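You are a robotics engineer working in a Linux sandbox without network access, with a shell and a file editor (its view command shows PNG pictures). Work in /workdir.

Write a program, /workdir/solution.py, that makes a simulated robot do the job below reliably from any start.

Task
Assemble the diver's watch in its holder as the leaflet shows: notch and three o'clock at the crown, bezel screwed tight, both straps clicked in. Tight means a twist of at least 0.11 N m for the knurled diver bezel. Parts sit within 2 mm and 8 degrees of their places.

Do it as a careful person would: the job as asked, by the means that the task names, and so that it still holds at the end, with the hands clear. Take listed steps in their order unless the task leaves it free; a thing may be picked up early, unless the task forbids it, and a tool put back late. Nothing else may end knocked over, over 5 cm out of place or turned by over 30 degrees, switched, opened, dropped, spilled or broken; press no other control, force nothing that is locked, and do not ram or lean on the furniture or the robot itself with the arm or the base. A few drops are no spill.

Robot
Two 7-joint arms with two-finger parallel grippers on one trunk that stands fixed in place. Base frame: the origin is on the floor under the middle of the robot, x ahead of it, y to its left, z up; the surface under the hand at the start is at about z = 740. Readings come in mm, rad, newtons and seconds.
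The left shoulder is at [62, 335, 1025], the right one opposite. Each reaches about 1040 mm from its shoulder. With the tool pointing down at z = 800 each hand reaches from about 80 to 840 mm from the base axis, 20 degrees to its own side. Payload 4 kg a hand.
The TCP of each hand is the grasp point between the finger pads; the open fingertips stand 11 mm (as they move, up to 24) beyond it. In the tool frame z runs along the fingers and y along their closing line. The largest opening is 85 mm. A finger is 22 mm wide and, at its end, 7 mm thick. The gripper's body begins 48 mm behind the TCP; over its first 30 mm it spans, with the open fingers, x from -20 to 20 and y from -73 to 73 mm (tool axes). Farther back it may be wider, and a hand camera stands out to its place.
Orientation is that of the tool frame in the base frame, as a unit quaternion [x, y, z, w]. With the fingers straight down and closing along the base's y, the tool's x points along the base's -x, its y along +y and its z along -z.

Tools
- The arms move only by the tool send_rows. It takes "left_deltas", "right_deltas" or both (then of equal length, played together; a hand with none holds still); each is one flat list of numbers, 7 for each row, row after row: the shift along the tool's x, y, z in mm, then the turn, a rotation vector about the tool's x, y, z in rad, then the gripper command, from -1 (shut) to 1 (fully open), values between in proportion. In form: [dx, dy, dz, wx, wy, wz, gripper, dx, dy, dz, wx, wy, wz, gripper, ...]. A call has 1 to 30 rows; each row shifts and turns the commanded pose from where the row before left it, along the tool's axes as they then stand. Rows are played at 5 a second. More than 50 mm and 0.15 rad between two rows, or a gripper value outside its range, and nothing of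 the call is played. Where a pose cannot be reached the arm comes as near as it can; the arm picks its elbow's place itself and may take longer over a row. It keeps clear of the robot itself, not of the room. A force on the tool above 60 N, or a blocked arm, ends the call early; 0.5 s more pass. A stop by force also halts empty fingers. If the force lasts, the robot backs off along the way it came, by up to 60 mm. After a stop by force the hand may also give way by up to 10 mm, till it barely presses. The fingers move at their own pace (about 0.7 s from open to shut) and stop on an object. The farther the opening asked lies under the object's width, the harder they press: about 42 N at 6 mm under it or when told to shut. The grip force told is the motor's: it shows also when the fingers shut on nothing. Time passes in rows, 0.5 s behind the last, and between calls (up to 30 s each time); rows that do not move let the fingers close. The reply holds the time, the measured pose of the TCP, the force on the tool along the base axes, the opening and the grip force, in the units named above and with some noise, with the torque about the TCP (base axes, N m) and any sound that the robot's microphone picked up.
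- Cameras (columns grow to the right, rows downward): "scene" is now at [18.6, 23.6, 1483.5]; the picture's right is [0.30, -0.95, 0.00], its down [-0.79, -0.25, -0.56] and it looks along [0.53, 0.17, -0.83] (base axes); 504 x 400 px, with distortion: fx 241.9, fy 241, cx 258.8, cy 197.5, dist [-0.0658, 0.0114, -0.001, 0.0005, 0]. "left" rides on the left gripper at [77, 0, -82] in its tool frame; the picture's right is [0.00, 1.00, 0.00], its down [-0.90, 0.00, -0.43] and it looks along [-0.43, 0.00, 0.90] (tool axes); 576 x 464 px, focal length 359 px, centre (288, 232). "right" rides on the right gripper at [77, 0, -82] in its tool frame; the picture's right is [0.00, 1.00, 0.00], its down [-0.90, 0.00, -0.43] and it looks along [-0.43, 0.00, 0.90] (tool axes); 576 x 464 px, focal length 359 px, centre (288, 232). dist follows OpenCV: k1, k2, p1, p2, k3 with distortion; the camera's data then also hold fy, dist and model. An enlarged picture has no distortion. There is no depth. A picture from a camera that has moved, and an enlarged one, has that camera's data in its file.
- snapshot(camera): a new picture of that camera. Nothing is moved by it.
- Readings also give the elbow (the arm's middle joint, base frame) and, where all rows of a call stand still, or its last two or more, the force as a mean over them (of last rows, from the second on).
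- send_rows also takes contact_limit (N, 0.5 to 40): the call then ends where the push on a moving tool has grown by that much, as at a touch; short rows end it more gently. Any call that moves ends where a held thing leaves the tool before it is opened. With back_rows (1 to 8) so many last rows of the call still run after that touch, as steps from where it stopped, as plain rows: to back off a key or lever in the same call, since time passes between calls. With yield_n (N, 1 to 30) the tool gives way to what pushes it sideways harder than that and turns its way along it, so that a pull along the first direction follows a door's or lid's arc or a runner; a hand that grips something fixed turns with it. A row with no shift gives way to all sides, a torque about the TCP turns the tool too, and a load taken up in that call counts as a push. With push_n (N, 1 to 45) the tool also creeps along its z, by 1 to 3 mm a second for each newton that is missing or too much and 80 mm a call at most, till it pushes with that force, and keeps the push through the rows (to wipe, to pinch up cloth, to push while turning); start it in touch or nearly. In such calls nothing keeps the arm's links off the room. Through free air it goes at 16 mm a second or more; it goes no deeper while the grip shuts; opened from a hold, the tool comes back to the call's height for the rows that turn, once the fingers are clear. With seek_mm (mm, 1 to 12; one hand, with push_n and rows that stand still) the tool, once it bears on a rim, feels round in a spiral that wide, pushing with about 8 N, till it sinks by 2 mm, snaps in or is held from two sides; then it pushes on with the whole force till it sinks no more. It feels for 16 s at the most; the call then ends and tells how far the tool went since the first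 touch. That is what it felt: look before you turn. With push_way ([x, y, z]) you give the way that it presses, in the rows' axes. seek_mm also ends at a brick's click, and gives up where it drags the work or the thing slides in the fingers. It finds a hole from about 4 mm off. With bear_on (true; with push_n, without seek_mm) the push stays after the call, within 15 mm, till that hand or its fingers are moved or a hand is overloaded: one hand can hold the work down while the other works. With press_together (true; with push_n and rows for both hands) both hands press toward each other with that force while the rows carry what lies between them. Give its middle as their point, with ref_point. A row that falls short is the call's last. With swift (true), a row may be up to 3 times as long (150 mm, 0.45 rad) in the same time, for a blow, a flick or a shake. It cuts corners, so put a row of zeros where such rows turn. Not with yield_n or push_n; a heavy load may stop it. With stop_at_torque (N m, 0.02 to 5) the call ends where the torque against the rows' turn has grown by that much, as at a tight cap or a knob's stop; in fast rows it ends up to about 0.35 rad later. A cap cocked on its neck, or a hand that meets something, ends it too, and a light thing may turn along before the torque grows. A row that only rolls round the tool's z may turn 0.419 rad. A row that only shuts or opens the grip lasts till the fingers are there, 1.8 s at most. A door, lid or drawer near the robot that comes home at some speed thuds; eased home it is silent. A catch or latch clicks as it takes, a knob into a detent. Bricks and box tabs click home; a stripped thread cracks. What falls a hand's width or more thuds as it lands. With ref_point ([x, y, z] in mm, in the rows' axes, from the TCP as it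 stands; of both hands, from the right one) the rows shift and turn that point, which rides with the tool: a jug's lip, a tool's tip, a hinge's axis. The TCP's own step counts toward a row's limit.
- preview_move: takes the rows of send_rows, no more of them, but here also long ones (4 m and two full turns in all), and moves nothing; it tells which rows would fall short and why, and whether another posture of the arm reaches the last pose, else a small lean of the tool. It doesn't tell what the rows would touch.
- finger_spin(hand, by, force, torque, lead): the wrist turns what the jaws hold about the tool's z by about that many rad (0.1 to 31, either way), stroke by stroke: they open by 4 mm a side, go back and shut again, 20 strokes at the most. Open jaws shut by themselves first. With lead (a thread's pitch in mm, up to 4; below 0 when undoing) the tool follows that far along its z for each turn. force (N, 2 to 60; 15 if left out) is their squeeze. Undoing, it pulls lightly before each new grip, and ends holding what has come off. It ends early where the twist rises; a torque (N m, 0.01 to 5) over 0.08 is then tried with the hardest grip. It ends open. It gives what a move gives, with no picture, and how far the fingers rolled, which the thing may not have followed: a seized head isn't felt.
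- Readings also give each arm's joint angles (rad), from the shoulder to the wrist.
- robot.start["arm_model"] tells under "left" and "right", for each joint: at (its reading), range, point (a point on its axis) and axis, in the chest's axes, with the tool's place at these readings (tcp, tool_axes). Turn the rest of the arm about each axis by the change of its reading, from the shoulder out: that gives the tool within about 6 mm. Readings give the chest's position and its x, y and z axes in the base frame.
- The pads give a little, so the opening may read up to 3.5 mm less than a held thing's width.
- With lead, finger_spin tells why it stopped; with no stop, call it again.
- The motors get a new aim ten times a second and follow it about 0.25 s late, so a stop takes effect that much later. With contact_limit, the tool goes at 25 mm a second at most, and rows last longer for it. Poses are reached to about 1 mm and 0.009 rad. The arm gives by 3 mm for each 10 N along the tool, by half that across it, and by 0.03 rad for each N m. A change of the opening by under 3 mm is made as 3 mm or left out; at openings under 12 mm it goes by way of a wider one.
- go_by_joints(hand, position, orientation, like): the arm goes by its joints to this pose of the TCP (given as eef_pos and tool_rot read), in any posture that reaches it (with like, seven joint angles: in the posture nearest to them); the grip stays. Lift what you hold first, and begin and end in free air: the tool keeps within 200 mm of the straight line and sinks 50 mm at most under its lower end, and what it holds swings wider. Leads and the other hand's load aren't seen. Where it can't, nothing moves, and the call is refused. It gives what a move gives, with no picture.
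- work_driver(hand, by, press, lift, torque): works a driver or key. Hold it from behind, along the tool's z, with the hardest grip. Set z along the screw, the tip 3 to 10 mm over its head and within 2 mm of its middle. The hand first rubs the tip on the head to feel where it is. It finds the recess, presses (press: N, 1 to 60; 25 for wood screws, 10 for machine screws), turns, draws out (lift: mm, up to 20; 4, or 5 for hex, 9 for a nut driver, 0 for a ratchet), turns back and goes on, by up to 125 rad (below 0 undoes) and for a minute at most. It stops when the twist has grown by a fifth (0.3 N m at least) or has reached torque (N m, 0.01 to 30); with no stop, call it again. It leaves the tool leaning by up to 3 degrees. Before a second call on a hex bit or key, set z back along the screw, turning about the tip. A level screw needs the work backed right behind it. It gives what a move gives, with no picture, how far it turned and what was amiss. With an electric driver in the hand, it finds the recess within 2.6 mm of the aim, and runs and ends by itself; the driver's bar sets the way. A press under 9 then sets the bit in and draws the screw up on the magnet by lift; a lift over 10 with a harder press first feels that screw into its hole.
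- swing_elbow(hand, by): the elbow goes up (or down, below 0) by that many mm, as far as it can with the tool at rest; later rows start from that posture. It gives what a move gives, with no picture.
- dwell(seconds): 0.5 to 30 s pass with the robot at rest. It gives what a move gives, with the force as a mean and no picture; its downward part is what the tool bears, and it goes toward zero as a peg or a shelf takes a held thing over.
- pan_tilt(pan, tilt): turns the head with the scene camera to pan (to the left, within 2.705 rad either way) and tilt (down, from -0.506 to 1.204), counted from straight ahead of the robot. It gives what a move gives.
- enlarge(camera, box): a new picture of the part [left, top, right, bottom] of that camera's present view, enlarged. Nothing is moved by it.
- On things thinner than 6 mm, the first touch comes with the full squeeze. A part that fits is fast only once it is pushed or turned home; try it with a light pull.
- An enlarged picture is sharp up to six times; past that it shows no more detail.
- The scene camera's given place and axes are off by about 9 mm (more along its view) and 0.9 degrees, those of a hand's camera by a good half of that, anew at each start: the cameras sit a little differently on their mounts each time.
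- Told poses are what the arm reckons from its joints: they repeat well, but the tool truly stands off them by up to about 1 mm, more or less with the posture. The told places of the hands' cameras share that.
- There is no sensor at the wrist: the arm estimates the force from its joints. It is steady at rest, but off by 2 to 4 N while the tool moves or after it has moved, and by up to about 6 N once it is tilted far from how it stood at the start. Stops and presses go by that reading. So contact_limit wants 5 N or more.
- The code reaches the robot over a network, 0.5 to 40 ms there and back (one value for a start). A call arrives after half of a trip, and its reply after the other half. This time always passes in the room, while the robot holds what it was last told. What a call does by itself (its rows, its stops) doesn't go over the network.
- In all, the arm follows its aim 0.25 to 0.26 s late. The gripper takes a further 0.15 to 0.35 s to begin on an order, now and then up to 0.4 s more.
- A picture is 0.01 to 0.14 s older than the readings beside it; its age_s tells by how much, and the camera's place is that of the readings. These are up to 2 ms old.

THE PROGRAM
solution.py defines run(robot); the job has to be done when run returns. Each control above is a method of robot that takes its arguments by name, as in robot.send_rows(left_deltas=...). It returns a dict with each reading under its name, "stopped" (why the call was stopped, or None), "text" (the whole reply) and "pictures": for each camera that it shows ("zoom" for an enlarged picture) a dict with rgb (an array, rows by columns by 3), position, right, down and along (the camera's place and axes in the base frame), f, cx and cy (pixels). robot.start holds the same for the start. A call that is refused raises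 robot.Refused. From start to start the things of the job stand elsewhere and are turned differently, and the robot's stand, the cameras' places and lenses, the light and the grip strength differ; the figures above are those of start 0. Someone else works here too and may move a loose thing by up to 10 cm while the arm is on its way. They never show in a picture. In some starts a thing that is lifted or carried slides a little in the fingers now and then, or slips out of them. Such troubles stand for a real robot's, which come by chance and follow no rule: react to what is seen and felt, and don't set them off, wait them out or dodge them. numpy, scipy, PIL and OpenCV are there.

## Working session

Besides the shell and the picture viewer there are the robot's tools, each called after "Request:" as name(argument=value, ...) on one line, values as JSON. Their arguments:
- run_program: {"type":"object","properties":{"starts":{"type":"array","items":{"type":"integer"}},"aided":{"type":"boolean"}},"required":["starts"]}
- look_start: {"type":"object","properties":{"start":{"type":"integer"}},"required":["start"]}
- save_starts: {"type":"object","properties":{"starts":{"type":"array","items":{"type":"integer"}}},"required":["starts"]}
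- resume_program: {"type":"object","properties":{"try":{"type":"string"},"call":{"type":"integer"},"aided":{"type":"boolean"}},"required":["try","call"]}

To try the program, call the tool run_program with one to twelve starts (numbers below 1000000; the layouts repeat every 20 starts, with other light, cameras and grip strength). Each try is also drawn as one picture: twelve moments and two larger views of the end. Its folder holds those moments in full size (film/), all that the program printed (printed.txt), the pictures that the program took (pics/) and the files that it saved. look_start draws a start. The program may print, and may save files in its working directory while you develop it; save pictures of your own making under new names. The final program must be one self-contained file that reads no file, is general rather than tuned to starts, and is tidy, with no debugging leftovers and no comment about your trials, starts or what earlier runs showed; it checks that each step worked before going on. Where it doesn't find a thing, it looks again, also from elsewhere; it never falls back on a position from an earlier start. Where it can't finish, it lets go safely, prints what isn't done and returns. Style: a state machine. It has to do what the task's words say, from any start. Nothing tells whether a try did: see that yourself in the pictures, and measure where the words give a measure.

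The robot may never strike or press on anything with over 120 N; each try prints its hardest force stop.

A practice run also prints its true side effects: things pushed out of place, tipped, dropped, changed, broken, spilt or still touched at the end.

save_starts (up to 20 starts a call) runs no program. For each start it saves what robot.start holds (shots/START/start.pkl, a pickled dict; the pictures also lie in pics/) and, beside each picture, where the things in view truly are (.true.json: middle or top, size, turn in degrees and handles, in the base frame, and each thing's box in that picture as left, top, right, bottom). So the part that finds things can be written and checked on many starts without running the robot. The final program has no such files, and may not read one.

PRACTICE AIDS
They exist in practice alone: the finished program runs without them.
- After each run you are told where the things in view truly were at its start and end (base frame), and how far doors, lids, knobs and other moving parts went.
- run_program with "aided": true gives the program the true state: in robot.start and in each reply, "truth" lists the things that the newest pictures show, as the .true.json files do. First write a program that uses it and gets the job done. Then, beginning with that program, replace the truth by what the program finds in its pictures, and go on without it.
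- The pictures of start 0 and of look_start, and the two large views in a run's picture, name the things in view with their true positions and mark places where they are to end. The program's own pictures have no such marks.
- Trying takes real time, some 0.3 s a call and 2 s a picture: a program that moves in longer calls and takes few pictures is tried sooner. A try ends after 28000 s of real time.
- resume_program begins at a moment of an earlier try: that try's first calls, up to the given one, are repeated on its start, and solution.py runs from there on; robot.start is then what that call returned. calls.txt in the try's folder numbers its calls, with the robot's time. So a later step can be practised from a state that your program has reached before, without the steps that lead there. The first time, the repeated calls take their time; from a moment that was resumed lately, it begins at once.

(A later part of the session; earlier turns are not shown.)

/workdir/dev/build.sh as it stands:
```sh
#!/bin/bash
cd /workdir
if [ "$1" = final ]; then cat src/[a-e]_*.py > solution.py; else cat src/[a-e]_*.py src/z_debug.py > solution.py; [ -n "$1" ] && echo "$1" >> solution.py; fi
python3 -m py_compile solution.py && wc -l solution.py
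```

```bash
cd /workdir; sed -n 1,520p src/e_job.py
```

```text
# ---------------------------------------------------------------- the job

class State(Enum):
    """For each part: FIND, PICK, one way of putting it, CHECK, then perhaps one way of fastening it."""
    FIND_HOLDER = auto()
    CALIBRATE = auto()
    SURVEY = auto()
    FIND = auto()
    STIR = auto()
    PICK = auto()
    SHOVE = auto()
    DRAG = auto()
    SET_ASIDE = auto()
    TURN_OVER = auto()
    SET_DOWN = auto()
    SLIDE_IN = auto()
    LAY_ON = auto()
    CHECK = auto()
    FEEL = auto()
    CENTRE = auto()
    TIGHTEN = auto()
    SQUARE = auto()
    CLICK = auto()
    NEXT = auto()
    REVIEW = auto()
    NUDGE = auto()
    RECOVER = auto()
    GIVE_UP = auto()
    LEAVE = auto()
    END = auto()


@dataclass(eq=False)
class Waist:
    """A way for the fingers to close on a part, in its own frame."""
    at: tuple                    # the point between them, at the height up to which they touch it
    side: float                  # where the camera stands, square to their closing line
    width: float
    cost: float = 0.0
    ahead: float = 0.0           # how far from that point, towards the camera, their middle stands
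    pitch: float = 0.0           # pitched, their corners pinch what is too flat for their ends
    spread: float = 0.0          # how far apart the points lie at which one of them touches
    proper: bool = True          # so held, the part can be taken to its seat or turned over
    upturned: bool = False       # the fingers come from the part's underside


@dataclass(eq=False)
class Step:
    thing: Thing
    seat: tuple                  # where it belongs, in the frame of the case
    waists: list                 # the usual one first
    depth: float                 # how far below a waist the fingertips should go
    put: State
    fasten: State = State.NEXT
    proud: float = 0.0           # how far above its seat it rests until it is fastened
    inside: bool = False         # it lies inside the case, where the fingers cannot follow it
    squeeze: float = 2.8         # by how much the fingers are told to close beyond its width

    @property
    def width(self):
        return self.waists[0].width


@dataclass
class Grip:
    tool: Pose
    width: float
    part: Pose                   # how the part stands once the fingers have closed
    laid: Pose                   # how it is laid down if the grip does not do for taking it to its seat, else None
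    waist: Waist = None          # without one, the fingers shut on its faces
    grounded: bool = False       # the fingertips go down until they touch
    room: float = 9.0            # by how much wider the fingers are open on their way down


def diameters(width, z, first=0, sides=range(-45, 135, 15), cost=0):
    return [Waist((0, 0, z), first + side, width, cost + abs(side) / 8 + 3 * abs(ahead), ahead)
            for side in sorted(sides, key=abs) for ahead in (0, 7, -7)]


def pinches(width, z):
    return [Waist((0, 0, z), side, width, 40, pitch=45) for side in range(0, 180, 15)]


def walls(inner, outer, z):
    """With one finger inside a ring."""
    chord = math.sqrt(inner ** 2 - 11 ** 2)
    return [Waist(turn(z=side) @ [0, sign * (outer + chord) / 2, z], side, outer - chord, 20, spread=22, proper=False)
            for side in range(0, 360, 12) for sign in (-1, 1)]


def crossways(width, taper, ys):
    return [Waist((0, y, 3.4), 90, width - taper * abs(y - ys[0]), abs(y - ys[0]) / 10) for y in ys]


def ends(*places):
    """With the fingers partly beyond a strap's end, at each (y, width), the best first."""
    return [Waist((0, y, 3.4), 90, width, 16 + 2 * rank, proper=False) for rank, (y, width) in enumerate(places)]


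def from_below(waists, z=0.0):
    return [replace(waist, at=(-waist.at[0], waist.at[1], z), side=-waist.side, upturned=True) for waist in waists]


def either_way(waists):
    return waists + from_below(waists)


STEPS = [
    Step(CASE, (0, 0, 0), diameters(46.3, 6.7, 90, [0]) + diameters(42.2, 11.3, cost=8) + walls(19.45, 21.1, 11.3)
         + from_below(diameters(46.3, 0, 90, range(-30, 31, 15)), 1.7), 3.7, State.SET_DOWN),
    Step(RING, (0, 0, 2), either_way(diameters(37.7, 5.25) + walls(15.1, 19, 5.25)), 3.4, State.SET_DOWN, inside=True),
    Step(MOVEMENT, (0, 0, 2.2), diameters(38, 5.5) + from_below(diameters(29, 0)), 3.4, State.SET_DOWN, inside=True),
    Step(CROWN, (19.4, 0, 0.2), [Waist((7.15, 0, 4.9), side, 8.3, side / 9, sign * ahead, proper=ahead == 9)
                                 for side, sign in ((0, 1), (180, -1)) for ahead in (9, 0, -7)]
         + [Waist((0.25, 0, 4.9), side, 21.3, 10, ahead, proper=False) for side in (-90, 90) for ahead in (0, 7, -7)],
         3.3, State.SLIDE_IN, State.NUDGE),
    Step(DIAL_RING, (0, 0, 7.8), diameters(37.7, 2) + pinches(37.7, 2) + walls(17.1, 18.95, 2),
         3.8, State.SET_DOWN, inside=True),
    Step(CRYSTAL, (0, 0, 9.9), diameters(38.3, 2.65) + pinches(38.3, 2.65), 3.5, State.SET_DOWN, inside=True),
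    Step(BEZEL, (0, 0, 6.9), either_way(diameters(46.5, 5.7) + walls(17.85, 23.3, 6.5)),
         4.2, State.LAY_ON, State.TIGHTEN, proud=1.5),
    Step(SHORT_STRAP, (0, 68.5, 2.1), either_way(crossways(23.4, 0.04, [-25.5, -14, -2, 12]))
         + ends((-38, 23.9), (24, 20.6), (-48, 24), (40, 22), (47, 22)),
         5.4, State.LAY_ON, State.CLICK, proud=1.2, squeeze=6.5),
    Step(LONG_STRAP, (0, -81.25, 2.1), either_way(crossways(23.4, 0.036, [38.25, 24, 10, -4, -18, -32]))
         + ends((51, 23.9), (60, 24), (-44, 20.4), (-52, 20)),
         5.4, State.LAY_ON, State.CLICK, proud=1.2, squeeze=5)]
CROWN_STEP = STEPS[3]
SURVEY_ORDER = [BEZEL, DIAL_RING, RING, CASE, LONG_STRAP, SHORT_STRAP, MOVEMENT, CROWN, CRYSTAL]

OUTLOOKS = [(450, 180, 1200), (380, 250, 1160), (400, 30, 1160), (560, 60, 1160), (560, 280, 1160)]
BENCH = np.array([(-220, -340), (165, 270)])          # round the holder, clear of leaflet, wall and other work
STAND, BOARD_TOP, MAT = -5, -15, -24  # heights count from the holder's top
CLEAR = 21.0                          # what is this far above the holder's top passes over everything
BITE, LEAST_BITE = 2.7, 1.5           # how far the fingers should reach below a brim, and have to
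RIM = 11.9                            # fingertips this far above it just clear the open case
BEZEL_WIDTH, BEZEL_GRIP = 46.5, 8.6
CROWN_END, CASE_PLAY = 30.3, 1.1
SIDEWAYS_GIVE = 0.3                   # how far the fingertips go aside as they press down hard
SHOVE = 28.0                          # how far a board may be pushed aside
MAX_TROUBLES = 12
MEETING = np.array([480.0, -50.0, TABLE_Z + 160])     # where the hands meet


class Assembly:
    def __init__(self, robot):
        self.robot, self.arm, self.helper = robot, Arm(robot, "left"), Arm(robot, "right")
        self.steps = list(STEPS)
        self.outlook = None           # from where the first wide views were taken
        self.overview = None          # those views
        self.homes = {}               # where they show each part
        self.calibrated = False
        self.holder = None            # poses in the base frame
        self.case = None
        self.part = None
        self.places = {}              # where each part may be, the likeliest first
        self.boards = []              # (board, pose)
        self.shoved = []              # the boards that have been pushed aside
        self.grip = None
        self.grips_tried = []         # the tool's poses in grips that have not taken the part anywhere
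        self.held = None              # the part's pose in the tool frame while it is held
        self.lost_at = None           # about where the part was when it slipped out
        self.stray = None             # where the wide views show something that was not there at first
        self.placed = False           # the part has been let go at its seat
        self.troubles = 0             # what has gone wrong with this part so far
        self.tries = Counter()        # how often each state has been entered for this part

    def run(self, state=State.FIND_HOLDER):
        while state is not State.END:
            self.tries[state] += 1
            try:
                state = getattr(self, state.name.lower())()
            except (Trouble, self.robot.Refused) as trouble:
                print(f"{state.name}, {self.step.thing.name if self.steps else 'watch'}: {trouble}")
                self.troubles += 1
                if state in (State.GIVE_UP, State.LEAVE):
                    state = State.LEAVE if state is State.GIVE_UP else State.END
                else:
                    state = State.GIVE_UP if self.troubles > MAX_TROUBLES else State.RECOVER

    @property
    def step(self):
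        return self.steps[0]

    @property
    def seat(self):
        return (self.case or self.holder) * Pose(self.step.seat)

    @property
    def rest(self):
        """Where the part lies once it is let go, before it is fastened."""
        return self.seat.shifted(UP * self.step.proud)

    @property
    def outwards(self):
        """The way from the case to a strap's seat. It is zero for the other parts, and at the end."""
        return self.case.R[:, 1] * np.sign(self.step.seat[1] if self.steps else 0)

    @property
    def watch(self):
        """The parts that are in place, with their poses."""
        return [(step.thing, self.case * Pose(step.seat)) for step in STEPS if step not in self.steps]

    @property
    def onwards(self):
        """What to do with the part that is in the hand."""
        return State.SET_ASIDE if self.grip.laid else State.TURN_OVER if self.grip.part.upturned else self.step.put

    @property
    def bench(self):
        return self.holder.p[:2] + BENCH

    @property
    def levels(self):
        """The heights of what a part may lie on. The last two are a rail and the case, or the holder and its pins."""
        return self.holder.p[2] + np.array([STAND, BOARD_TOP, MAT, *((2, 11) if self.watch else (0, 6))])

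    def relief(self):
        """The heights of all that is known, bar the part itself and the stand that it lies on."""
        bodies = [(thing.solids, pose) for thing, pose in [(HOLDER, self.holder), *self.watch]]
        bodies += [([box(-x, x, -y, y, 0, step.thing.height + 3)], pose) for step in self.steps[1:]
                   for (x, y), pose in zip([step.thing.covers], self.places[step.thing])]
        for board, pose in self.boards:
            stands = [(solids, pose * Pose((*at, 0))) for at, solids in board.values()]
            bodies += [(BOARD, pose)] + [stand for stand in stands if math.dist(stand[1].p, self.part.p) > 5]
        return Relief(self.holder.p + UP * MAT, bodies)

    # ------------------------------------------------------------ moving and looking

    def lowest(self, tool):
        """The height of the lowest point of the fingers and of what they hold, with the tool at a pose."""
        points = finger_ends(self.arm.width)
        if self.held is not None:
            points = np.r_[points, outline(self.step.thing.solids, self.held, UP, 3)[0]]
        return tool(points)[:, 2].min()

    def travel_over(self, goal):
        """Up, then across to above a pose of the tool, clear of everything."""
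        arm, clear = self.arm, self.holder.p[2] + CLEAR
        arm.rise(clear - 1 - self.lowest(arm.aim))
        margin = 0
        if self.held is None:
            if max(arm.aim.tilt, goal.tilt) > 35:                       # pitching by rows swings the elbow out
                arm.unwind(goal)
            arm.opening, margin = 85.0, tip_length(0) - tip_length(arm.width)
        arm.cross_to(goal.shifted(UP * max(0, clear + margin - self.lowest(goal))))

    def travel(self, tips, side):
        self.travel_over(self.arm.over(tips, side, 0))

    def reach_down(self, tips, side):
        """Bring the shut fingers to a point from above."""
        self.travel(tips, side)
        self.arm.open_to(0)
        self.arm.move(self.arm.over(tips, side, 0), step=5, contact_limit=12)

    def touch(self, above, side, lowest):
        """The height of what the shut fingers meet between a point and the lowest height."""
        self.reach_down(above, side)
        self.arm.feel(-UP, self.arm.tips[2] - lowest + 2, 5)
        if self.arm.tips[2] < lowest:
            raise Trouble("the fingers met nothing")
        return self.arm.tips[2]

    def views_of(self, point, side, size):
        """Two views of a point. The hand steps aside towards the holder, and stays aside if it holds a part."""
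        azimuth = self.arm.azimuth(point)
        side = azimuth + np.clip(wrap(side - azimuth), -WRIST_TURN + 10, WRIST_TURN - 10)
        axes = turn(z=side)
        across = math.copysign(40, (self.holder.p - point) @ axes[:, 1])
        views = []
        for aside in ((-45, across, 0), (0, 0, 0) if self.held is None else (-45, -across, 0)):
            self.travel(np.minimum(point + axes @ aside, [np.inf, self.bench[1, 1], np.inf]), side)
            views.append(self.arm.look(point, size))
        return views

    def look_again(self, outlook):
        """Take wide views and seek the part in them, wherever nothing else is known to be."""
        thing, taken = self.step.thing, [(HOLDER, self.holder), *self.watch]
        taken += [(step.thing, pose) for step in self.steps[1:] for pose in self.places[step.thing][:1]]
        if thing.clear:                       # it looks much like an empty stand
            taken += [(other, pose * Pose((*at, 0))) for board, pose in self.boards
                      for other, (at, _) in board.items() if other is not thing]
        views, middle, changed = self.arm.look_down_from(outlook), [*outlook[:2], self.holder.p[2]], None
        if outlook == self.outlook:
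            gone = [(step.thing, pose) for step in STEPS if step not in self.steps[1:]
                    for pose in self.homes[step.thing]]
            changed, self.stray = changes(self.overview, views, middle, gone + self.watch)
        self.places.update(survey(views, [thing], middle, taken, self.bench, changed))
        if self.lost_at:
            self.places[thing].insert(1, self.lost_at)
            self.lost_at = None

    def inspect(self, guess):
        """The part's pose if it lies near a guess, or None. It is sought on a stand first, then lying anyhow."""
        thing, levels = self.step.thing, self.levels
        side, leans = self.step.waists[0].side, [(0, 0)] + thing.leans
        if thing.round or thing.key:
            square = [pose.yaw for board, pose in self.boards if thing in board] or [self.holder.yaw]
            guess = guess.facing(self.arm.azimuth(guess.p) - side if self.arm.lean(guess.p) else square[0])
        span = 30 if self.troubles else 20
        views = self.views_of(guess([0, 0, thing.top]), guess.yaw + side, 2 * (thing.reach + span) - 10)
        pose, met = locate(views, thing, guess, span, levels[:1], leans[:1], self.watch)
        if self.troubles or met < 1.3 * thing.sure or pose.tilt > 4 or abs(pose.p[2] - levels[0]) > 2.5:
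            for half_turn in (0, 180) if self.troubles and self.step.fasten is State.CLICK else (0,):
                found = locate(views, thing, guess.facing(guess.yaw + half_turn), span, levels, leans, self.watch)
                pose, met = max((pose, met), found, key=lambda result: result[1])
        if self.troubles and thing in UNDERSIDES:
            back, back_met = locate(views, UNDERSIDES[thing], guess, span, levels, leans, self.watch)
            if back_met > max(1.2 * met, thing.sure):
                return back.flipped(thing.height)
        if met < thing.sure:
            return None
        if thing is CASE:
            pose = pose.facing(wrap(pose.yaw + 50, 180) - 50)
            self.travel(pose([50, 0, 0]), pose.yaw)
            if not hole_is_ahead(self.arm.look(pose([0, 0, 5]), 55), pose):
                pose = pose.facing(pose.yaw + 180)
        level = levels[np.abs(levels - pose.p[2]).argmin()]
        if abs(level - pose.p[2]) < 2.5 and pose.tilt < 4:
            pose = fit_level(views, thing, pose.shifted(UP * (level - pose.p[2]) / 2), self.watch)[0]
            pose.p[2] = level
        return pose

    def measure_case(self, views=None):
        """Find where the case stands in the play that the holder gives it."""
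        views = views or self.views_of(self.holder([0, 0, 6]), self.holder.yaw, 75)
        others = dict(self.watch[1:])
        body = CLOSED_CASE if others.pop(BEZEL, None) else CASE
        if self.placed and self.case:
            others[self.step.thing] = self.rest
        pose, met = fit_level(views, body, self.case or self.holder, others.items())
        free, free_met = fit(views, body, pose, (1.5, 1.5, 2.5, 4, 4, 2), others.items())
        lifted = free_met > 1.25 * met and (free.p[2] - self.holder.p[2] > 2.2 or free.tilt > 3.5)
        missing = met < CASE.sure or not self.watch and tint(views, CASE, pose) < LEAST_TINT
        if missing or lifted or np.linalg.norm(pose.p - self.holder.p) > 2.5:
            raise Trouble("the case is not seated in the holder")
        self.case = pose

    def measure_hold(self):
        """Look how the part sits in the fingers now."""
        arm, thing = self.arm, self.step.thing
        self.need_hold()
        expected = arm.tool * self.held
        view = arm.look(expected([0, 0, thing.top / 2]), 2 * thing.reach + 22)
        fingertips = Pose(arm.tips, arm.tool.R)
        (pose, met), (slid, slid_met) = (fit([view], thing, expected, doubt, about=fingertips) for doubt in
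                                         ((0.3, 0.15, 0.1, 0.3, 1.5, 1), (3, 0.2, 2, 0.5, 8, 5)))
        if slid_met > 1.2 * met:
            pose, met = slid, slid_met
        if met > thing.sure:
            self.held = arm.tool.inverse() * pose

    def need_hold(self):
        if not self.arm.holds:
            raise Trouble("it has slipped out of the fingers")

    def carry_to(self, target):
        """Bring the part above a pose, and return the tool's pose that puts it there."""
        self.travel_over(target * self.held.inverse())
        self.measure_hold()
        self.grips_tried = []
        return target * self.held.inverse()

    def let_go(self):
        self.need_hold()
        self.arm.open_to(self.grip.width + 8)
        self.held, self.placed = None, True
        return State.CHECK

    # ------------------------------------------------------------ getting ready

    def find_holder(self):
        self.helper.park()
        self.holder, self.arm.camera.mount = None, self.arm.told_mount
        self.outlook = OUTLOOKS[self.troubles % len(OUTLOOKS)]
        self.overview = self.arm.look_down_from(self.outlook)
        self.arm.camera.gain[:] = 105 / np.mean([view.raw for view in self.overview])
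        places = survey(self.overview, [HOLDER], [*self.outlook[:2], TABLE_Z - MAT], [])[HOLDER]
        if not places:
            raise Trouble("the holder is not in sight")
        self.holder = places[0]
        return State.CALIBRATE

    def calibrate(self):
        """Learn how the camera sits on the hand from views of the holder, and the height by touching it."""
        arm, first, sightings = self.arm, self.holder, []
        for side, aside in ((0, (0, 0, 70)), (0, (-60, 45, 45)), (90, (0, 0, 45)), (90, (-50, -45, 110)),
                            (-90, (0, 0, 110)), (-90, (-60, 45, 45)), (-90, (0, 0, 35))):
            self.travel(self.holder.p + turn(z=side) @ aside, side)
            view = arm.look(self.holder([0, 0, -10]), 125)
            attitudes = [turn(z=self.holder.yaw + swing) for swing in (-3, 0, 3)]
            guesses = []
            for z in (-8, 0, 8) if len(sightings) < 3 else (0,):
                found = zip(search(view, HOLDER, self.holder([0, 0, HOLDER.top + z]), 25, attitudes), attitudes)
                (top, _), attitude = max(found, key=lambda result: result[0][1])
                guesses.append(Pose(top - UP * HOLDER.top, attitude))
            seen, met = max((fit([view], HOLDER, guess, (2, 2, 5, 1, 1, 2)) for guess in guesses),
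                            key=lambda result: result[1])
            if met > HOLDER.sure:
                sightings.append((view, view.eye, seen))
                self.holder, miss = calibrate(arm.camera, arm.told_mount, first, sightings)
            if not sightings:
                raise Trouble("that is not the holder")
        if len(sightings) < 6 or miss > 0.5:
            raise Trouble("the views of the holder do not agree")
        self.holder = self.holder.level()
        higher = self.touch(self.holder.p + UP * 15, self.holder.yaw, self.holder.p[2] - 15) - self.holder.p[2]
        self.holder = self.holder.shifted(UP * higher)
        arm.camera.mount = arm.camera.mount.shifted(-UP * higher)
        balance(sightings[-1][0], self.holder)
        self.calibrated, self.troubles = True, 0
        return State.SURVEY

    def survey(self):
        """Note where the first wide views show the parts, and from that where their boards and stands are."""
        middle = [*self.outlook[:2], self.holder.p[2]]
        self.places = survey(self.overview, SURVEY_ORDER, middle, [(HOLDER, self.holder)], self.bench)
        poses = [board_under(self.places, board, self.holder.p[2] + STAND) for board in BOARDS]
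        self.boards = [(board, pose) for board, pose in zip(BOARDS, poses) if pose]
        for board, pose in self.boards:
            for thing, (at, _) in board.items():
                stand = pose * Pose((*at, 0))
                elsewhere = [place for place in self.places[thing] if math.dist(place.p, stand.p) > 20]
                self.places[thing] = [stand] + elsewhere
        self.homes = {thing: places[:1] for thing, places in self.places.items()}
        return State.FIND

    # ------------------------------------------------------------ one part

    def find(self):
        step, self.placed = self.step, False
        for outlook in [None, *OUTLOOKS]:
            if outlook:
                self.look_again(outlook)
            while self.places[step.thing]:
                self.part = self.inspect(self.places[step.thing].pop(0))
                if self.part:
                    self.places[step.thing].insert(0, self.part.level())
                    if self.tries[State.RECOVER] > self.tries[State.CLICK] > 1:
                        self.part = self.part.flipped(step.thing.top)       # a strap looks much the same upside down
                    may_do = self.tries[State.CENTRE] < 4 if step.inside else not self.tries[State.CHECK]
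                    self.placed = may_do and math.dist(self.part.p[:2], self.seat.p[:2]) < 5
                    return State.CHECK if self.placed else State.PICK
            if self.stray is not None and outlook and self.tries[State.STIR] < 3:
                return State.STIR
        print(f"The {step.thing.name} is nowhere to be seen.")
        return State.GIVE_UP

    def stir(self):
        """What looks like no part may be one that stands on end: sweep over that place to make it lie down."""
        spot, self.stray = self.stray, None
        self.part = Pose(spot)
        relief, first = self.relief(), -90 + 45 * self.tries[State.STIR]
        spot = on_level(np.array(self.outlook), spot, relief.under(spot) + 5)
        if (spot[:2] > self.bench[0]).all() and (spot[:2] < self.bench[1]).all():
            lane = faces([box(-15, 15, -30, 30, 0, 0)], 1)
            heights = {side: max(relief.under(Pose(spot, turn(z=side))(lane)).max() + 2, spot[2] + 7)
                       for side in range(first - 90, first + 90, 15)}
            side = min(heights, key=lambda side: heights[side] + abs(side - first) / 50)
            across = turn(z=side) @ [0, 20, 0]
            self.reach_down([*(spot - across)[:2], heights[side]], side)
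            self.arm.shift(2 * across, step=5, contact_limit=6, may_stop=True)
        return State.FIND

    def grips(self, part, relief):
        """The ways to take the part by a waist that leave room for the fingers, each with its cost."""
        arm, step, azimuth = self.arm, self.step, self.arm.azimuth(part.p)
        for waist, room in itertools.product(step.waists, (9, 4)):
            along, across, _ = (part.R @ turn(z=waist.side)).T
            swing = bearing_of(across) - 90 - azimuth
            swing = wrap(swing - 90, 180) + 90 if waist.pitch else wrap(swing)
            slope = abs(across[2]) + abs(along[2]) * waist.spread / waist.width
            if (waist.upturned != part.upturned or not (20 if waist.pitch else -WRIST_TURN) < swing < WRIST_TURN
                    or slope > np.interp(waist.width, (10, 23, 37), (1, 0.55, 0.2))):
                continue
            tips = part(waist.at) + turn(z=azimuth + swing) @ [waist.ahead, 0, -step.depth - slope * waist.width / 2]
            width = waist.width * math.hypot(*across[:2])
            tool = arm.over(tips, azimuth + swing, width, waist.pitch)
            higher, cramped = (relief.lift(tool(finger_ends(width, opening))) for opening in (room, 17))
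            bite, wrist = step.depth - higher, tips - WRIST_TO_TIPS * tool.R[:, 2]
            if bite < 1 or (arm.lean(wrist) or wrist[0] > self.bench[1, 0] if waist.pitch else bite < LEAST_BITE):
                continue
            proper = waist.proper and slope < 0.08 and part.tilt < (20 if step.thing is CROWN else 6)
            laid = None if proper else part.level() if step.thing is CROWN and waist.proper else part
            awkward = abs(swing - 75) / 3 if waist.pitch else max(0, abs(swing) - 120) / 2 + 110 * (bite < BITE)
            tight = 4 * higher + 3 * min(cramped - higher, 5) + 4 * (9 - room)
            cost = waist.cost + awkward + tight + 100 * slope + 60 * (not proper)
            yield cost, Grip(tool.shifted(UP * higher), width, part, laid, waist, higher > 0, room)

    def face_grips(self, part, relief):
        """The same for a thin part that leans: the closing fingers stand it up and hold it by its faces."""
        step, normal = self.step, part.R[:, 2] * np.sign(part.R[2, 2])
        hinge = unit(np.cross(UP, normal))
        if not step.thing.round:
            hinge = part.R[:, 1] * np.sign(part.R[:, 1] @ hinge)
        fall = np.cross(hinge, normal) * step.width
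        run, lean = fall * [1, 1, 0], math.degrees(math.atan2(-fall[2], math.hypot(*fall[:2])))
        width, side = 1.5 * np.linalg.norm(run) + 2 * step.thing.height, closing_along(bearing_of(hinge) + 90)
        for at in sorted({waist.at for waist in step.waists if not waist.spread}) if step.thing.height < 5 else ():
            foot = part(at) + fall / 2
            tool = self.arm.over(foot - run / 4 + UP * max(6, -fall[2] - 13), side, 0)
            tool = tool.shifted(UP * relief.lift(tool(finger_ends(0, width + 9)) - UP))
            bite = (foot - fall - tool([0, 0, tip_length(width)]))[2]
            if bite > 2:
                stood, laid = (Pose(foot, turn(*hinge * (angle - lean))) * Pose(-foot) * part for angle in (90, 65))
                yield 140 - 2 * bite + abs(at[1]) / 5, Grip(tool, width, stood, laid)

    def best_grip(self):
        """The cheapest grip, counting against those that are like one that has failed. None if all are poor."""
        relief, options = self.relief(), [(200 - 30 * len(self.grips_tried) + 50 * self.tries[State.DRAG], None)]
        for cost, grip in itertools.chain(self.grips(self.part, relief), self.face_grips(self.part, relief)):
            alike = sum(math.dist(grip.tool.p, other.p) < 8 and abs(wrap(grip.tool.yaw - other.yaw, 180)) < 25
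                        for other in self.grips_tried)
            options.append((cost + 100 * alike, grip))
        return min(options, key=lambda option: option[0])[1]

    def pick(self):
        arm, step, grip = self.arm, self.step, self.best_grip()
        if not grip:
```

```bash
cd /workdir; grep -n -B22 -A14 "leant" runs/092_start170/log.txt | cut -c1-190; sed -n 284,297p runs/092_start170/calls.txt | cut -c1-200; grep -l leant runs/0[6-8]*/log.txt | tr '\n' ' '
```

```text
232-    fit case [39, 40] [-1.23 -0.13  0.  ] yaw 0.1 tilt 0.0 met 0.56 moved [0.07 0.14 0.  ] [-0.   -0.    0.06]
233-    fit case [39, 40] [-1.04 -0.14  0.3 ] yaw 0.2 tilt 0.7 met 0.59 moved [ 0.19 -0.01  0.3 ] [-0.37 -0.59  0.16]
234-    fit dial ring [39, 40] [-1.62  0.05  8.51] yaw 0.1 tilt 1.3 met 0.23 moved [-0.39  0.18  0.71] [-1.    0.85 -0.  ]
235-    fit dial ring [39, 40] [ 0.95 -0.13 12.48] yaw -0.3 tilt 9.5 met 0.31 moved [ 2.18 -0.    3.68] [-5.19  8.   -0.  ]
236-    fit dial ring [39, 40] [ 0.99 -0.1  12.52] yaw -0.3 tilt 9.4 met 0.31 moved [ 2.22  0.03 -0.28] [-5.01  7.95  0.  ]
237-    fit dial ring [39, 40] [ 1.39  1.29 15.69] yaw -0.0 tilt 4.9 met 0.32 moved [ 2.62  1.42 -1.11] [-3.37  3.52 -0.  ]
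238-  TROUBLE Trouble('it is not at its seat')
239-RECOVER dial ring  call 223 t 294 cpu 38 w 85.1/0.0 
240-FIND dial ring  call 227 t 305 cpu 38 w 85.1/0.1 
241-    stray [527.6  282.4  763.61]
242-    survey dial ring [(544.0, 287.0, 0), (520.0, 271.0, 0), (520.0, 303.0, 0)]
243-      T orange dial ring [568.0, 337.0, 750.0] -93.0 0 [749.0, 751.0]
244-      T orange dial ring [581.0, 368.0, 750.0] -93.0 0 [749.0, 751.0]
245-STIR dial ring  call 268 t 385 cpu 90 w 85.1/0.1 
246-      . 270 tips [-131.22  -53.18   34.98] b 20.8 F [-1.6 -0.6 -0.5] Mz 0.19 w 85.1 0.1
247-      . 271 tips [-115.49  -55.37   34.68] b 45.3 F [-0.6  1.5 -0.4] Mz 0.16 w 85.1 0.1
248-      . 272 tips [-115.49  -55.43   21.4 ] b 45.3 F [-0.49  1.55 -0.44] Mz 0.17 w 0.0 35.0
249-      . 273 tips [-114.99  -55.13    3.8 ] b 45.3 F [-1.  -0.2 -0.6] Mz 0.27 w 0.0 34.4
250-      . 274 tips [-144.12  -26.97    4.  ] b 45.3 F [0.1 0.8 0.1] Mz 0.16 w 0.0 35.5
251-FIND dial ring  call 274 t 405 cpu 90 w 0.0/35.5 
252-    stray [586.8  375.2  763.61]
253-    survey dial ring [(577.0, 362.0, 0), (606.0, 356.0, 0), (596.0, 385.0, 0)]
254:      ! 293 send_rows ['the left upper arm leant on something, up to 17 N']
255-      elbow [362.1, 435.9, 1298.1] [622.9 402.7 814. ] [-0.318, 0.871, -0.36, 1.356, 0.342, 0.969, 1.539]
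256:      ! 295 swing_elbow ['the left upper arm leant on something, up to 16 N']
257-    fit dial ring [63, 64] [-212.57   10.72  -15.24] yaw -4.2 tilt 0.6 met 0.58 moved [ 0.07 -0.06  0.44] [-0.11  0.64 -0.  ]
258-    fit dial ring [63, 64] [-212.57   10.72  -15.25] yaw -4.2 tilt 0.7 met 0.58 moved [ 0.4  -0.68  0.8 ] [ 5.85 -9.68 -0.  ]
259-    fit dial ring [63, 64] [-212.58   10.73  -15.21] yaw -4.2 tilt 0.7 met 0.58 moved [ 0.17 -0.26  1.08] [11.81  0.65 -0.  ]
260-    fit dial ring [63, 64] [-212.54   10.69  -15.22] yaw -4.1 tilt 0.7 met 0.58 moved [0.07 0.28 2.01] [-6.09 -9.68 -0.  ]
261-    fit dial ring [63, 64] [-212.57   10.73  -15.24] yaw -4.2 tilt 0.7 met 0.58 moved [ 0.22 -0.11 -0.1 ] [ 5.85 -9.69 -0.  ]
262-    fit dial ring [63, 64] [-212.11   11.3   -15.43] yaw -6.1 tilt 23.9 met 0.27 moved [ 0.49 -0.04  1.39] [-1.88 -1.31 -0.  ]
263-    fit dial ring [63, 64] [-212.57   10.72  -15.21] yaw -4.1 tilt 0.6 met 0.58 moved [0.04 0.06 0.43] [-12.03   0.63  -0.  ]
264-    fit dial ring [63, 64] [-212.56   10.73  -15.19] yaw -4.2 tilt 0.6 met 0.58 moved [-0.57 -0.32 -0.87] [ 5.84 10.95 -0.  ]
265-    fit dial ring [63, 64] [-212.44   11.08  -15.32] yaw -4.3 tilt 0.8 met 0.58 moved [ 0.53 -0.57  1.23] [ 20.5  -11.25   0.  ]
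266-    fit dial ring [63, 64] [-212.58   10.73  -15.22] yaw -4.2 tilt 0.7 met 0.58 moved [ 0.67 -0.6   1.35] [11.81  0.66 -0.  ]
267-    fit dial ring [63, 64] [-212.54   10.73  -15.11] yaw -4.2 tilt 0.0 met 0.57 moved [0.04 0.01 0.  ] [-0.  0. -0.]
268-PICK dial ring  call 297 t 431 cpu 104 w 85.1/0.0 
269-    grip of part [580.88 367.96 748.61] yaw -94.3 tilt 0.0 side 41 tips [5.9  5.07 8.32] w 37.7 pitch 45  grounded True
270-    land 11 [-0.31  0.28 -0.14] yaw 0.34 F [ 0.1 -0.4 -1.2]
284 415.6 s enlarge
285 417.5 s go_by_joints
286 418.5 s send_rows
287 421.6 s send_rows
288 422.4 s swing_elbow
289 423.9 s send_rows
290 424.8 s swing_elbow
291 426.3 s send_rows
292 427.1 s swing_elbow
293 428.6 s send_rows
294 428.7 s enlarge
295 429.8 s swing_elbow
296 431.1 s send_rows
297 431.2 s enlarge
runs/060_start110/log.txt runs/061_start120/log.txt runs/061_start123/log.txt runs/063_start140/log.txt runs/076_start148/log.txt runs/089_start162/log.txt 
```

```bash
cd /workdir; sed -n 520,969p src/e_job.py
```

```text
        if not grip:
            return State.SHOVE
        self.grip, waist, part = grip, grip.waist, grip.part
        self.grips_tried.append(grip.tool)
        self.travel_over(grip.tool)
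        arm.open_to(grip.width + grip.room)
        arm.move(grip.tool.shifted(UP * 5), step=5, contact_limit=8)
        arm.land(grip.tool.shifted(UP * 0.6 * grip.grounded))
        if grip.grounded:
            arm.shift(-UP * SMALL_STEP)
        arm.open_to(grip.width - step.squeeze if waist else 0)
        if waist and (not arm.holds or arm.width > grip.width + 2.5):
            raise Trouble("the fingers did not get hold of it")
        arm.heard = ""
        if not grip.laid and (step.thing is BEZEL or waist.pitch):      # any turn will do that suits the hand
            part = part.facing(grip.tool.yaw + (self.seat.yaw - arm.azimuth(self.seat.p) - 75 if waist.pitch else 0))
        self.held = arm.tool.inverse() * part
        if self.onwards is step.put:
            square = turn(x=-math.degrees(math.asin(self.held.R[1, 2]))) @ self.held.R
            self.held = Pose(self.held(waist.at) * [1, 0, 1] - square @ waist.at, square)
        return self.onwards

    def shove(self):
        """If the part has fallen beside a board, push that a little way off, with the shut fingers at its edge."""
        arm, thing, relief = self.arm, self.step.thing, self.relief()
        points = outline(thing.solids, self.part, UP, 3)[0]
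        board, pose = min(self.boards, key=lambda each: math.dist(each[1].p, self.part.p), default=(None, self.part))
        x, y, z = pose.local(points).T
        beside = (np.abs(x) < BOARD_HALF[0] + 18) & (np.abs(y) < BOARD_HALF[1] + 10)
        if not board or board in self.shoved or z.min() > -11 or not beside.any():
            return State.DRAG
        sign, side = np.sign(x.mean()), closing_along(pose.yaw)
        for lever in sorted(range(-128, 129, 8), key=lambda lever: abs(lever) + 100 * (lever * y.mean() < 0)):
            tips = pose([sign * (BOARD_HALF[0] + 12), lever, -14])
            free = not relief.lift(arm.over(tips, side, 0)(finger_ends(0, 4)))
            if free and math.dist(tips, self.part.p) > thing.reach + 16:
                self.shoved.append(board)
                self.reach_down(tips, side)
                arm.shift(pose.R[:, 0] * -sign * (SHOVE + 5), step=4, may_stop=True, contact_limit=15)
                share = (pose.local(arm.tips)[0] - sign * (BOARD_HALF[0] + 7)) / (lever ** 2 + BOARD_HALF[1] ** 2)
                shoved = pose * Pose((share * BOARD_HALF[1] ** 2, 0, 0), turn(z=-math.degrees(share * lever)))
                self.boards[self.boards.index((board, pose))] = board, shoved
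                for other in set(board) - {thing}:
                    self.places[other] = [shoved * pose.inverse() * place for place in self.places[other]]
                self.grips_tried = []
                return State.FIND
        return State.DRAG

    def pushes(self, flat, relief):
        """The free ways to push the part, from behind, by its hole or top: cost, the tips' start and way, its goal."""
        thing, shares = self.step.thing, np.linspace(0, 1, 12)[:, None, None]
        body = flat(np.r_[faces(thing.solids, 2), [(0, y * thing.covers[1], 0) for y in (-1, 1)]])
        edges = outline(thing.solids, self.part, UP, 2)[0]
        hollow, slender = all(getattr(solid, "inner", 0) for solid in thing.solids), thing.reach > 3 * min(thing.covers)
        for bearing in flat.yaw + np.arange(0, 360, 90 if slender else 15):
            along, across, _ = turn(z=bearing).T
            behind = flat.p - along * (((flat.p - body) @ along).max() + (11 if thing.height < 4.5 else 17))
            starts = [flat.p] * hollow + [behind + aside * across for aside in (0, 5, -5, 9, -9, 15, -15)]
            for way in along * np.arange(20, 120, 12)[:, None]:
                steps = relief.under(body + shares * way) - flat.p[2]
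                if np.diff((steps > 2).sum(1)).max() > 1:
                    break
                cost, goal = np.linalg.norm(way) + 50 * np.abs(steps).mean(), flat.shifted(way - 7 * along)
                goal.p[2] = relief.under(goal.p)
                for rank, (x, y, _) in enumerate(starts):
                    tips = self.arm.over([x, y, relief.ground], closing_along(bearing), 0)(finger_ends(0, 2))
                    start = np.array([x, y, relief.ground + relief.lift(tips + shares * way)])
                    away = np.linalg.norm((edges - start)[:, :2], axis=1)
                    if start[2] + LEAST_BITE < edges[away < away.min() + 4, 2].max():
                        yield 3 * rank + cost, start, way, goal
                        break
                else:
                    top = flat([0, 0, thing.height])
                    tips = self.arm.over(top, closing_along(bearing), 0)(finger_ends(0, 2))
                    if thing.clear and not relief.lift(tips + shares * way):
                        yield 100 + cost, top, way, goal

    def drag(self):
        """Push a part that is hemmed in to where the fingers have room, or at least to somewhere else."""
        arm, thing, relief = self.arm, self.step.thing, self.relief()
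        heights = outline(thing.solids, self.part, UP, 3)[0][:, 2]
        flat = Pose([*self.part.p[:2], max(heights.min(), relief.ground)], self.part.level().R)
        pushes = sorted(self.pushes(flat, relief), key=lambda push: push[0])
        if not pushes or self.tries[State.DRAG] > 7:
            self.places[thing].pop(0)
            raise Trouble("there is no room for the fingers")
        good = (push for push in pushes if any(cost < 110 for cost, _ in self.grips(push[-1], relief)))
        _, start, way, goal = next(good, pushes[(self.tries[State.DRAG] - 1) % len(pushes)])
        side = closing_along(bearing_of(way))
        self.reach_down([*start[:2], heights.max() + 5], side)
        arm.feel(-UP, arm.tips[2] - start[2] + 2, 5)
        if arm.tips[2] > start[2] + LEAST_BITE:
            raise Trouble("the fingers do not get down beside it")
        if not (thing.clear and math.dist(start[:2], flat.p[:2]) < 1):      # on its top, they keep pressing
            arm.land(arm.over([*start[:2], max(arm.tips[2], start[2] - 0.5) + 0.8], side, 0), within=1)
        arm.shift(way, step=4, may_stop=True, contact_limit=20)
        self.places[thing], self.grips_tried = [goal, self.part.level()], []
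        return State.FIND

    def free_spot(self, hand, tool, part):
        """The shift that takes a held part to the nearest place where it lies flat and can be taken again."""
        step, relief, waist = self.step, self.relief(), self.step.waists[0]
        (half_x, half_y), span = np.add(step.thing.covers, 3), step.width / 2 + 18
        flat = Pose([*part.p[:2], outline(step.thing.solids, part, UP, 3)[0][:, 2].min()], part.level().R)
        body = flat(faces([box(-half_x, half_x, -half_y, half_y, 0, 0)], 2)) - flat.p
        regrip = flat * Pose((*waist.at[:2], 0), turn(z=waist.side))
        hands = np.r_[tool(finger_ends(hand.width, 15)), regrip(faces([box(-14, 14, -span, span, 0, 0)], 2))] - flat.p
        x, y = grid(self.holder.p[0] - 110, self.holder.p[0] + 130, self.holder.p[1] - 260, self.holder.p[1] + 220, 5)
        under, beside = (relief.under(np.c_[x, y][:, None] + points[:, :2]) for points in (body, hands))
        spots = np.c_[x, y, under.max(1)]
        uneven = np.ptp(under, 1) + (beside - np.maximum(hands[:, 2], 0) - spots[:, 2:]).max(1, initial=0)
        leans = np.abs([(self.arm.lean(spot), hand.lean(spot)) for spot in spots]).max(1)
        off_board = np.interp(spots[:, 2] - self.holder.p[2], (MAT, BOARD_TOP, STAND), (1, 0, 100))
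        wrists = spots - flat.p + tool.p - WRIST_TO_TIPS * tool.R[:, 2]
        near_wall = np.maximum(wrists[:, :2] - [self.bench[1, 0], self.arm.shoulder[1]], 0).sum(1)
        costs = np.linalg.norm(spots - part.p, axis=1) + 300 * (leans + uneven + off_board + near_wall)
        return spots[costs.argmin()] - flat.p

    def lay_down(self, hand, tool, part):
        """Take a part, held as by that tool, to a free place, lower it until it bears, and let go."""
        shift = self.free_spot(hand, tool, part)
        goal = tool.shifted(shift + UP * 7)
        hand.rise(self.holder.p[2] + CLEAR + 5 - hand.tips[2])
        hand.cross_to(goal.shifted(UP * 45))
        hand.move(goal, step=5, contact_limit=8)
        hand.feel(-UP, 25, 2.5)
        hand.relax()
        hand.open_to(hand.width + 9)
        self.places[self.step.thing].insert(0, part.level().shifted(shift))
        self.grips_tried = []

    def set_aside(self):
        """Lay a part that leant or was hemmed in on a free place, to take it properly from there."""
        self.arm.rise(self.holder.p[2] + CLEAR - self.lowest(self.arm.aim))
        self.lay_down(self.arm, self.grip.laid * self.held.inverse(), self.grip.laid)
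        self.held = None
        if self.tries[State.SET_ASIDE] > 3:
            raise Trouble("it does not come to lie flat")
        return State.FIND

    def second_grip(self):
        """How the other hand can take the part from the far side: a tool pose in the part's frame, and the width."""
        step, options = self.step, []
        for waist, half_turn in itertools.product(step.waists, (0, 180)):
            if waist.upturned != self.grip.waist.upturned and not (waist.ahead or waist.pitch or waist.spread):
                axes = turn(z=waist.side + half_turn) @ (np.eye(3) if waist.upturned else DOWN)
                tool = Pose(waist.at, axes) * Pose((0, 0, step.depth - tip_length(waist.width)))
                theirs, ours = (self.held * tool)(finger_ends(waist.width, 12)), finger_ends(self.arm.width, 12)
                gap = cdist(theirs, ours).min()
                score = min(gap, 15) + (self.arm.aim * self.held * tool).R[0, 0] - waist.cost / 10
                options.append((score, tool, waist.width))
        return max(options, key=lambda option: option[0])[1:]

    def hand_over(self):
        """Hold the part out to the other hand, which takes it from the far side. Returns its pose in that hand."""
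        arm, helper = self.arm, self.helper
        arm.cross_to(Pose(MEETING, turn(z=-90) @ turn(y=-90) @ DOWN @ turn(z=-45)))
        self.need_hold()
        taking, width = self.second_grip()
        goal, helper.opening = arm.tool * self.held * taking, width + 12
        helper.cross_to(goal * Pose((0, 0, -90)))
        helper.move(goal * Pose((0, 0, -10)), step=10)
        helper.feel(goal.R[:, 2], 11, 3)
        helper.open_to(width - self.step.squeeze - 2)
        if not helper.holds:
            helper.open_to(width + 12)
            raise Trouble("the other hand did not get hold of it")
        arm.open_to(arm.width + 12)
        self.held = None
        return taking.inverse()

    def turn_over(self):
        """Pass the part to the other hand, which then has it right way up, and have that lay it down."""
        arm, helper = self.arm, self.helper
        self.travel_over(arm.waiting_by(MEETING))
        try:
            helper.cross_to(helper.waiting_by(MEETING))
            held = self.hand_over()
        finally:
            arm.stand_up(MEETING)
            helper.stand_up(MEETING)
        try:
            self.lay_down(helper, helper.aim, helper.aim * held)
        finally:
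            helper.open_to(helper.width + 9)
            helper.park()
        self.tries[State.CLICK] = 0
        if self.tries[State.TURN_OVER] > 3:
            raise Trouble("it does not come to lie right way up")
        return State.FIND

    def set_down(self):
        """Lower the part as far as the fingers can go with it, and let it drop the rest."""
        arm, step = self.arm, self.step
        goal = self.carry_to(self.seat.shifted(UP * 0.3))
        if step.inside:
            tips = goal([(*at, tip_length(arm.width)) for at in corners(11, arm.width / 2)])
            goal = goal.shifted(UP * max(0, self.holder.p[2] + RIM - tips[:, 2].min()))
        arm.move(goal.shifted(UP * 8), step=6, rest=0)
        arm.land(goal)
        return self.let_go()

    def slide_in(self):
        """Line the crown's stem up with the hole, and push it in until the knob meets the case."""
        arm, outwards, run_up = self.arm, self.case.R[:, 0], 17.5
        goal = self.carry_to(self.seat.shifted(outwards * run_up))
        arm.move(goal.shifted(3 * outwards), step=5, contact_limit=12)
        arm.land(goal, back=outwards)
        arm.feel(-outwards, run_up + 4, 3.5)
        if self.seat.local((arm.tool * self.held).p)[0] > 1.5:
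            arm.move(goal.shifted(3 * outwards), step=4)
            raise Trouble("the stem does not go into its hole")
        arm.shift(outwards * ((arm.tool.p - arm.aim.p) @ outwards - 0.5), step=4)
        return self.let_go()

    def lay_on(self):
        """Lower the part until it bears on the case. A strap comes in at a slant, past the bezel's edge."""
        arm = self.arm
        back = unit(UP + 0.3 * self.outwards)
        above, width = self.rest.shifted(5 * back), arm.width
        goal = self.carry_to(above)
        arm.move(goal.shifted(5 * back), step=6, rest=0)
        arm.land(goal, back=back, askew=0.35)
        if arm.width > width + 2:             # squashed rubber has sprung back
            self.measure_hold()
            arm.land(above * self.held.inverse(), back=back, askew=0.35)
        arm.feel(-back, 9, 3)
        at = self.grip.waist.at
        if self.rest.local(arm.tool(self.held(at)))[2] - at[2] > 1.2:
            raise Trouble("it catches on the case")
        arm.relax()
        return self.let_go()

    def check(self):
        """Look whether the part has come to rest at its seat."""
        step = self.step
        between = (self.seat.p + self.holder.p) / 2 + UP * 6
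        views = self.views_of(between, self.holder.yaw, 70 + math.hypot(*step.seat[:2]))
        self.places[step.thing].insert(0, self.seat)
        try:
            self.measure_case(views)
        finally:
            self.placed = False
        if step.thing is CASE:
            lugs = turned_to_key(views, CASE, self.case)[0]
            if abs(wrap(lugs.yaw - self.case.yaw, 180)) < 10 and hole_is_ahead(views[-1], self.case):
                return State.NEXT
            self.case = None
            raise Trouble("the crown's hole points the wrong way")
        if step.thing.clear:
            return State.FEEL
        self.part, met = find_near(views, step.thing, self.rest, (1, 0, 0) if step.thing is CROWN else UP, self.watch)
        off = self.rest.inverse() * self.part
        if met < step.thing.sure or tint(views, step.thing, self.part) < LEAST_TINT:
            raise Trouble("it is not at its seat")
        if step.thing is CROWN:
            self.placed = math.hypot(*off.p[1:]) < 3
        else:
            self.placed = np.linalg.norm(off.p) < (1.8 if step.inside else 2.5) and off.tilt < 3.5 and abs(off.yaw) < 6
        if not self.placed:
            if not step.inside or self.tries[State.CENTRE] > 3:
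                raise Trouble("it lies askew")
            self.placed = True
            return State.CENTRE
        if step.fasten is State.CLICK and not self.is_square and self.tries[State.SQUARE] < 5:
            return State.SQUARE
        if step.fasten is State.CLICK and abs(off.yaw) > 0.6 + 0.12 * self.tries[State.CENTRE]:
            return State.CENTRE
        return step.fasten

    def feel(self):
        """The clear crystal cannot be told from the rings under it, so feel whether it is there, and how high."""
        top = self.seat([0, 0, self.step.thing.top])
        low = self.touch(top + UP * 8.5, self.holder.yaw, top[2] - 1.5) < top[2] + 0.7
        if low and (not self.troubles or self.tries[State.CENTRE] > 1):     # it may have fallen with an edge on the rim
            return State.NEXT
        if self.tries[State.CENTRE] > 5:
            raise Trouble("it lies askew")
        self.part, self.placed = self.seat.shifted(turn(z=90 * self.tries[State.CENTRE])[:, 0]), True
        return State.CENTRE

    def centre(self):
        """Close the fingers round the part's seat: that lines up a strap, and makes a part drop in from the rim."""
        arm, step, off = self.arm, self.step, self.part.p - self.case.p
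        if step.inside:
            side = closing_along(bearing_of(off))
            tips, width, room = self.case([0, 0, RIM]), step.width, 40
        else:
            tips, side, width, room = self.seat.p + 15 * self.outwards - UP, self.case.yaw + 90, 20.5, 11
        self.travel(tips, side)
        arm.open_to(width + room)
        arm.move(arm.over(tips + UP * 5, side, width), step=5, contact_limit=12)
        arm.land(arm.over(tips, side, width))
        arm.open_to(width)
        arm.open_to(width + 8)
        return State.CHECK

    def tighten(self):
        """Screw the bezel down in strokes that keep clear of the crown, until it takes a firm twist."""
        arm, step, tips = self.arm, self.step, self.case([0, 0, BEZEL_GRIP])
        start, end = (arm.over(tips, self.holder.yaw + swing, step.width) for swing in (48, -48))
        self.travel(tips, start.yaw)
        snug, idle = False, []
        for _ in range(24):
            arm.open_to(step.width + 8)
            idle.append(arm.twist)
            arm.land(start, within=0.5)
            idle.append(arm.twist)
            if not snug:
                arm.open_to(step.width - step.squeeze - 0.7)
                snug = arm.move(end, turn_step=5.7, may_stop=True, stop_at_torque=0.2)
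                continue
            arm.open_to(step.width - 10)
            twists = [0] * 8                  # a single reading is too noisy to go by
            for angle in range(3, 96, 3):
                arm.move(Pose(start.p, turn(z=-angle) @ start.R), rest=2)
                twists.append(arm.twist - np.mean(idle))
                if np.mean(twists[-3:]) > 0.28 or np.mean(twists[-8:]) > 0.22:
                    arm.move(Pose(start.p, turn(z=4.5 - angle) @ start.R))
                    arm.open_to(step.width + 8)
                    return State.NEXT
            snug = False
        raise Trouble("the bezel does not get tight")

    @property
    def is_square(self):
        """The case stands straight, and against the pins opposite the next strap, so that a click cannot turn it."""
        return (abs(wrap(self.case.yaw - self.holder.yaw)) < 0.7
                and math.dist(self.case.p, self.holder.p - CASE_PLAY * self.outwards) < 0.7)

    def square(self):
        """Take the watch by its bezel and set it straight in the play that the holder gives it."""
        arm = self.arm
        self.measure_case()
        for _ in range(3):
            if self.is_square:
                break
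            tips = self.holder([0, 0, BEZEL_GRIP]) - (CASE_PLAY + 1.5) * self.outwards
            arm.open_to(BEZEL_WIDTH + 8)
            arm.land(arm.over(self.case([0, 0, BEZEL_GRIP]), self.case.yaw, BEZEL_WIDTH))
            arm.open_to(BEZEL_WIDTH - 3)
            arm.move(arm.over(tips, self.holder.yaw, BEZEL_WIDTH))
            arm.open_to(BEZEL_WIDTH + 8)
            self.measure_case()
        return State.NUDGE if not self.steps else State.CHECK if self.placed else State.FIND

    def click(self):
        """Press the strap's end down between the lugs, leaning on the bezel so that the case cannot tip."""
        arm, side, outwards, across = self.arm, self.case.yaw + 90, self.outwards, self.case.R[:, 0]
        above, slant = self.case.p + outwards * 36 + UP * 10, 0.35 + 0.1 * min(self.tries[State.CLICK], 3)
        self.reach_down(above + UP * 3, side)
        arm.land(arm.over(above, side, 0))
        arm.move(rest=2)
        course, idle, push, leaning = arm.tips, arm.force, np.zeros(3), False
        for _ in range(18):
            if "snap" in arm.heard or push[2] > 46:
                break
            inwards = np.clip((max(5, slant * (push[2] + 4)) - push @ outwards) / 1.5, -2, 3)
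            aside = np.clip((0.25 * push + 2.5 * (course - arm.tips)) @ across, -1, 1)
            arm.shift(-UP * SMALL_STEP - outwards * inwards + across * aside, rest=2)
            push = arm.force - idle
            if not leaning and push @ outwards > 3:                     # from here on, a drag would turn the case
                course, leaning = arm.tips - SIDEWAYS_GIVE * across, True
        arm.move(Pose(arm.tool.p + outwards, arm.aim.R), step=4)
        if "snap" not in arm.heard:
            self.placed = False
            raise Trouble("it does not click in")
        return State.NEXT

    def next(self):
        self.steps.pop(0)
        self.placed, self.troubles, self.tries, self.grips_tried, self.stray = False, 0, Counter(), [], None
        return State.SQUARE if BEZEL in dict(self.watch) else State.FIND

    # ------------------------------------------------------------ the whole watch

    def nudge(self):
        """Push the crown home with the edge of the shut fingers, and draw back slowly so that it does not sag."""
        arm, outwards = self.arm, self.case.R[:, 0]
        home = self.case([CROWN_END + 11, 0, 2 if self.tries[State.NUDGE] == 1 else -2])    # half out, it hangs lower
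        self.reach_down(home + 14 * outwards, self.case.yaw)
        goal = arm.over(home, self.case.yaw, 0)
        arm.move(goal.shifted(3 * outwards), step=2.5)
        arm.feel(-outwards, 14, 5)
        out = self.holder.local(arm.tips)[0] - 11 - CROWN_END + CASE_PLAY
        arm.move(goal.shifted(3 * outwards), step=0.4, rest=2)
        if out < -3:
            self.steps, self.placed = self.steps or [CROWN_STEP], False
            raise Trouble("the crown is not in the case")
        if out > 1.5:
            raise Trouble("the crown does not go home")
        self.measure_case()
        return State.NEXT if self.steps else State.REVIEW

    def review(self):
        """Nothing holds the crown in, so look whether it has stayed."""
        views = self.views_of(self.holder([10, 0, 6]), self.holder.yaw, 80)
        self.measure_case(views)
        others = dict(self.watch)
        seat = others.pop(CROWN)
        crown, met = find_near(views, CROWN, seat, (1, 0, 0), others.items())
        if met < CROWN.sure or tint(views, CROWN, crown) < LEAST_TINT or np.linalg.norm(crown.p - seat.p) > 1.5:
            raise Trouble("the crown is not at its seat")
        print("The watch is assembled.")
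        return State.LEAVE

    # ------------------------------------------------------------ trouble and ending

    def recover(self):
        """Get the hand free, and choose where to take up the work again."""
        arm = self.arm
        behind = arm.set_out - arm.tool.p
        arm.relax()
        if not self.calibrated:
            return State.FIND_HOLDER
        if not self.steps:
            return State.NUDGE
        if self.held is not None and arm.holds:
            if self.tries[self.step.put] in (4, 8):                     # a fresh grip may do better
                self.grip.laid = self.grip.laid or self.grip.part
            if self.case and self.onwards is self.step.put:
                self.measure_case()
            return self.onwards
        if self.held is not None:
            late = unit(behind) * min(35, np.linalg.norm(behind))       # a loss is noticed a moment later
            self.lost_at, self.held = (arm.tool * self.held).level().shifted(late), None
            self.lost_at.p[2] = self.holder.p[2] + STAND
            self.places[self.step.thing], self.placed = [], True        # it may have fallen into its seat
        arm.open_to(max(arm.opening, self.step.width + 8))
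        arm.unwind()
        return State.CHECK if self.placed else State.FIND

    def give_up(self):
        """Put back what the hand holds."""
        arm = self.arm
        print("Not done:", ", ".join(step.thing.name for step in self.steps) or "the last look at the crown")
        arm.relax()
        if self.held is not None and arm.holds:
            arm.move(self.carry_to(self.part), step=4, may_stop=True, contact_limit=8)
        return State.LEAVE

    def leave(self):
        arm = self.arm
        arm.open_to(max(arm.opening, arm.width + 8))
        arm.rise(TABLE_Z + 170 - arm.tips[2])
        return State.END


def run(robot):
    Assembly(robot).run()
```

```bash
cd /workdir; awk 'length>120' src/[a-e]_*.py; cp -r src /tmp/src_093; dev/build.sh final; grep -nE "_D\[|_log|pickle|open\(" solution.py | head; md5sum solution.py
```

```text
2029 solution.py
f83fedd76e1a4fda113c73c422b891cb  solution.py
```

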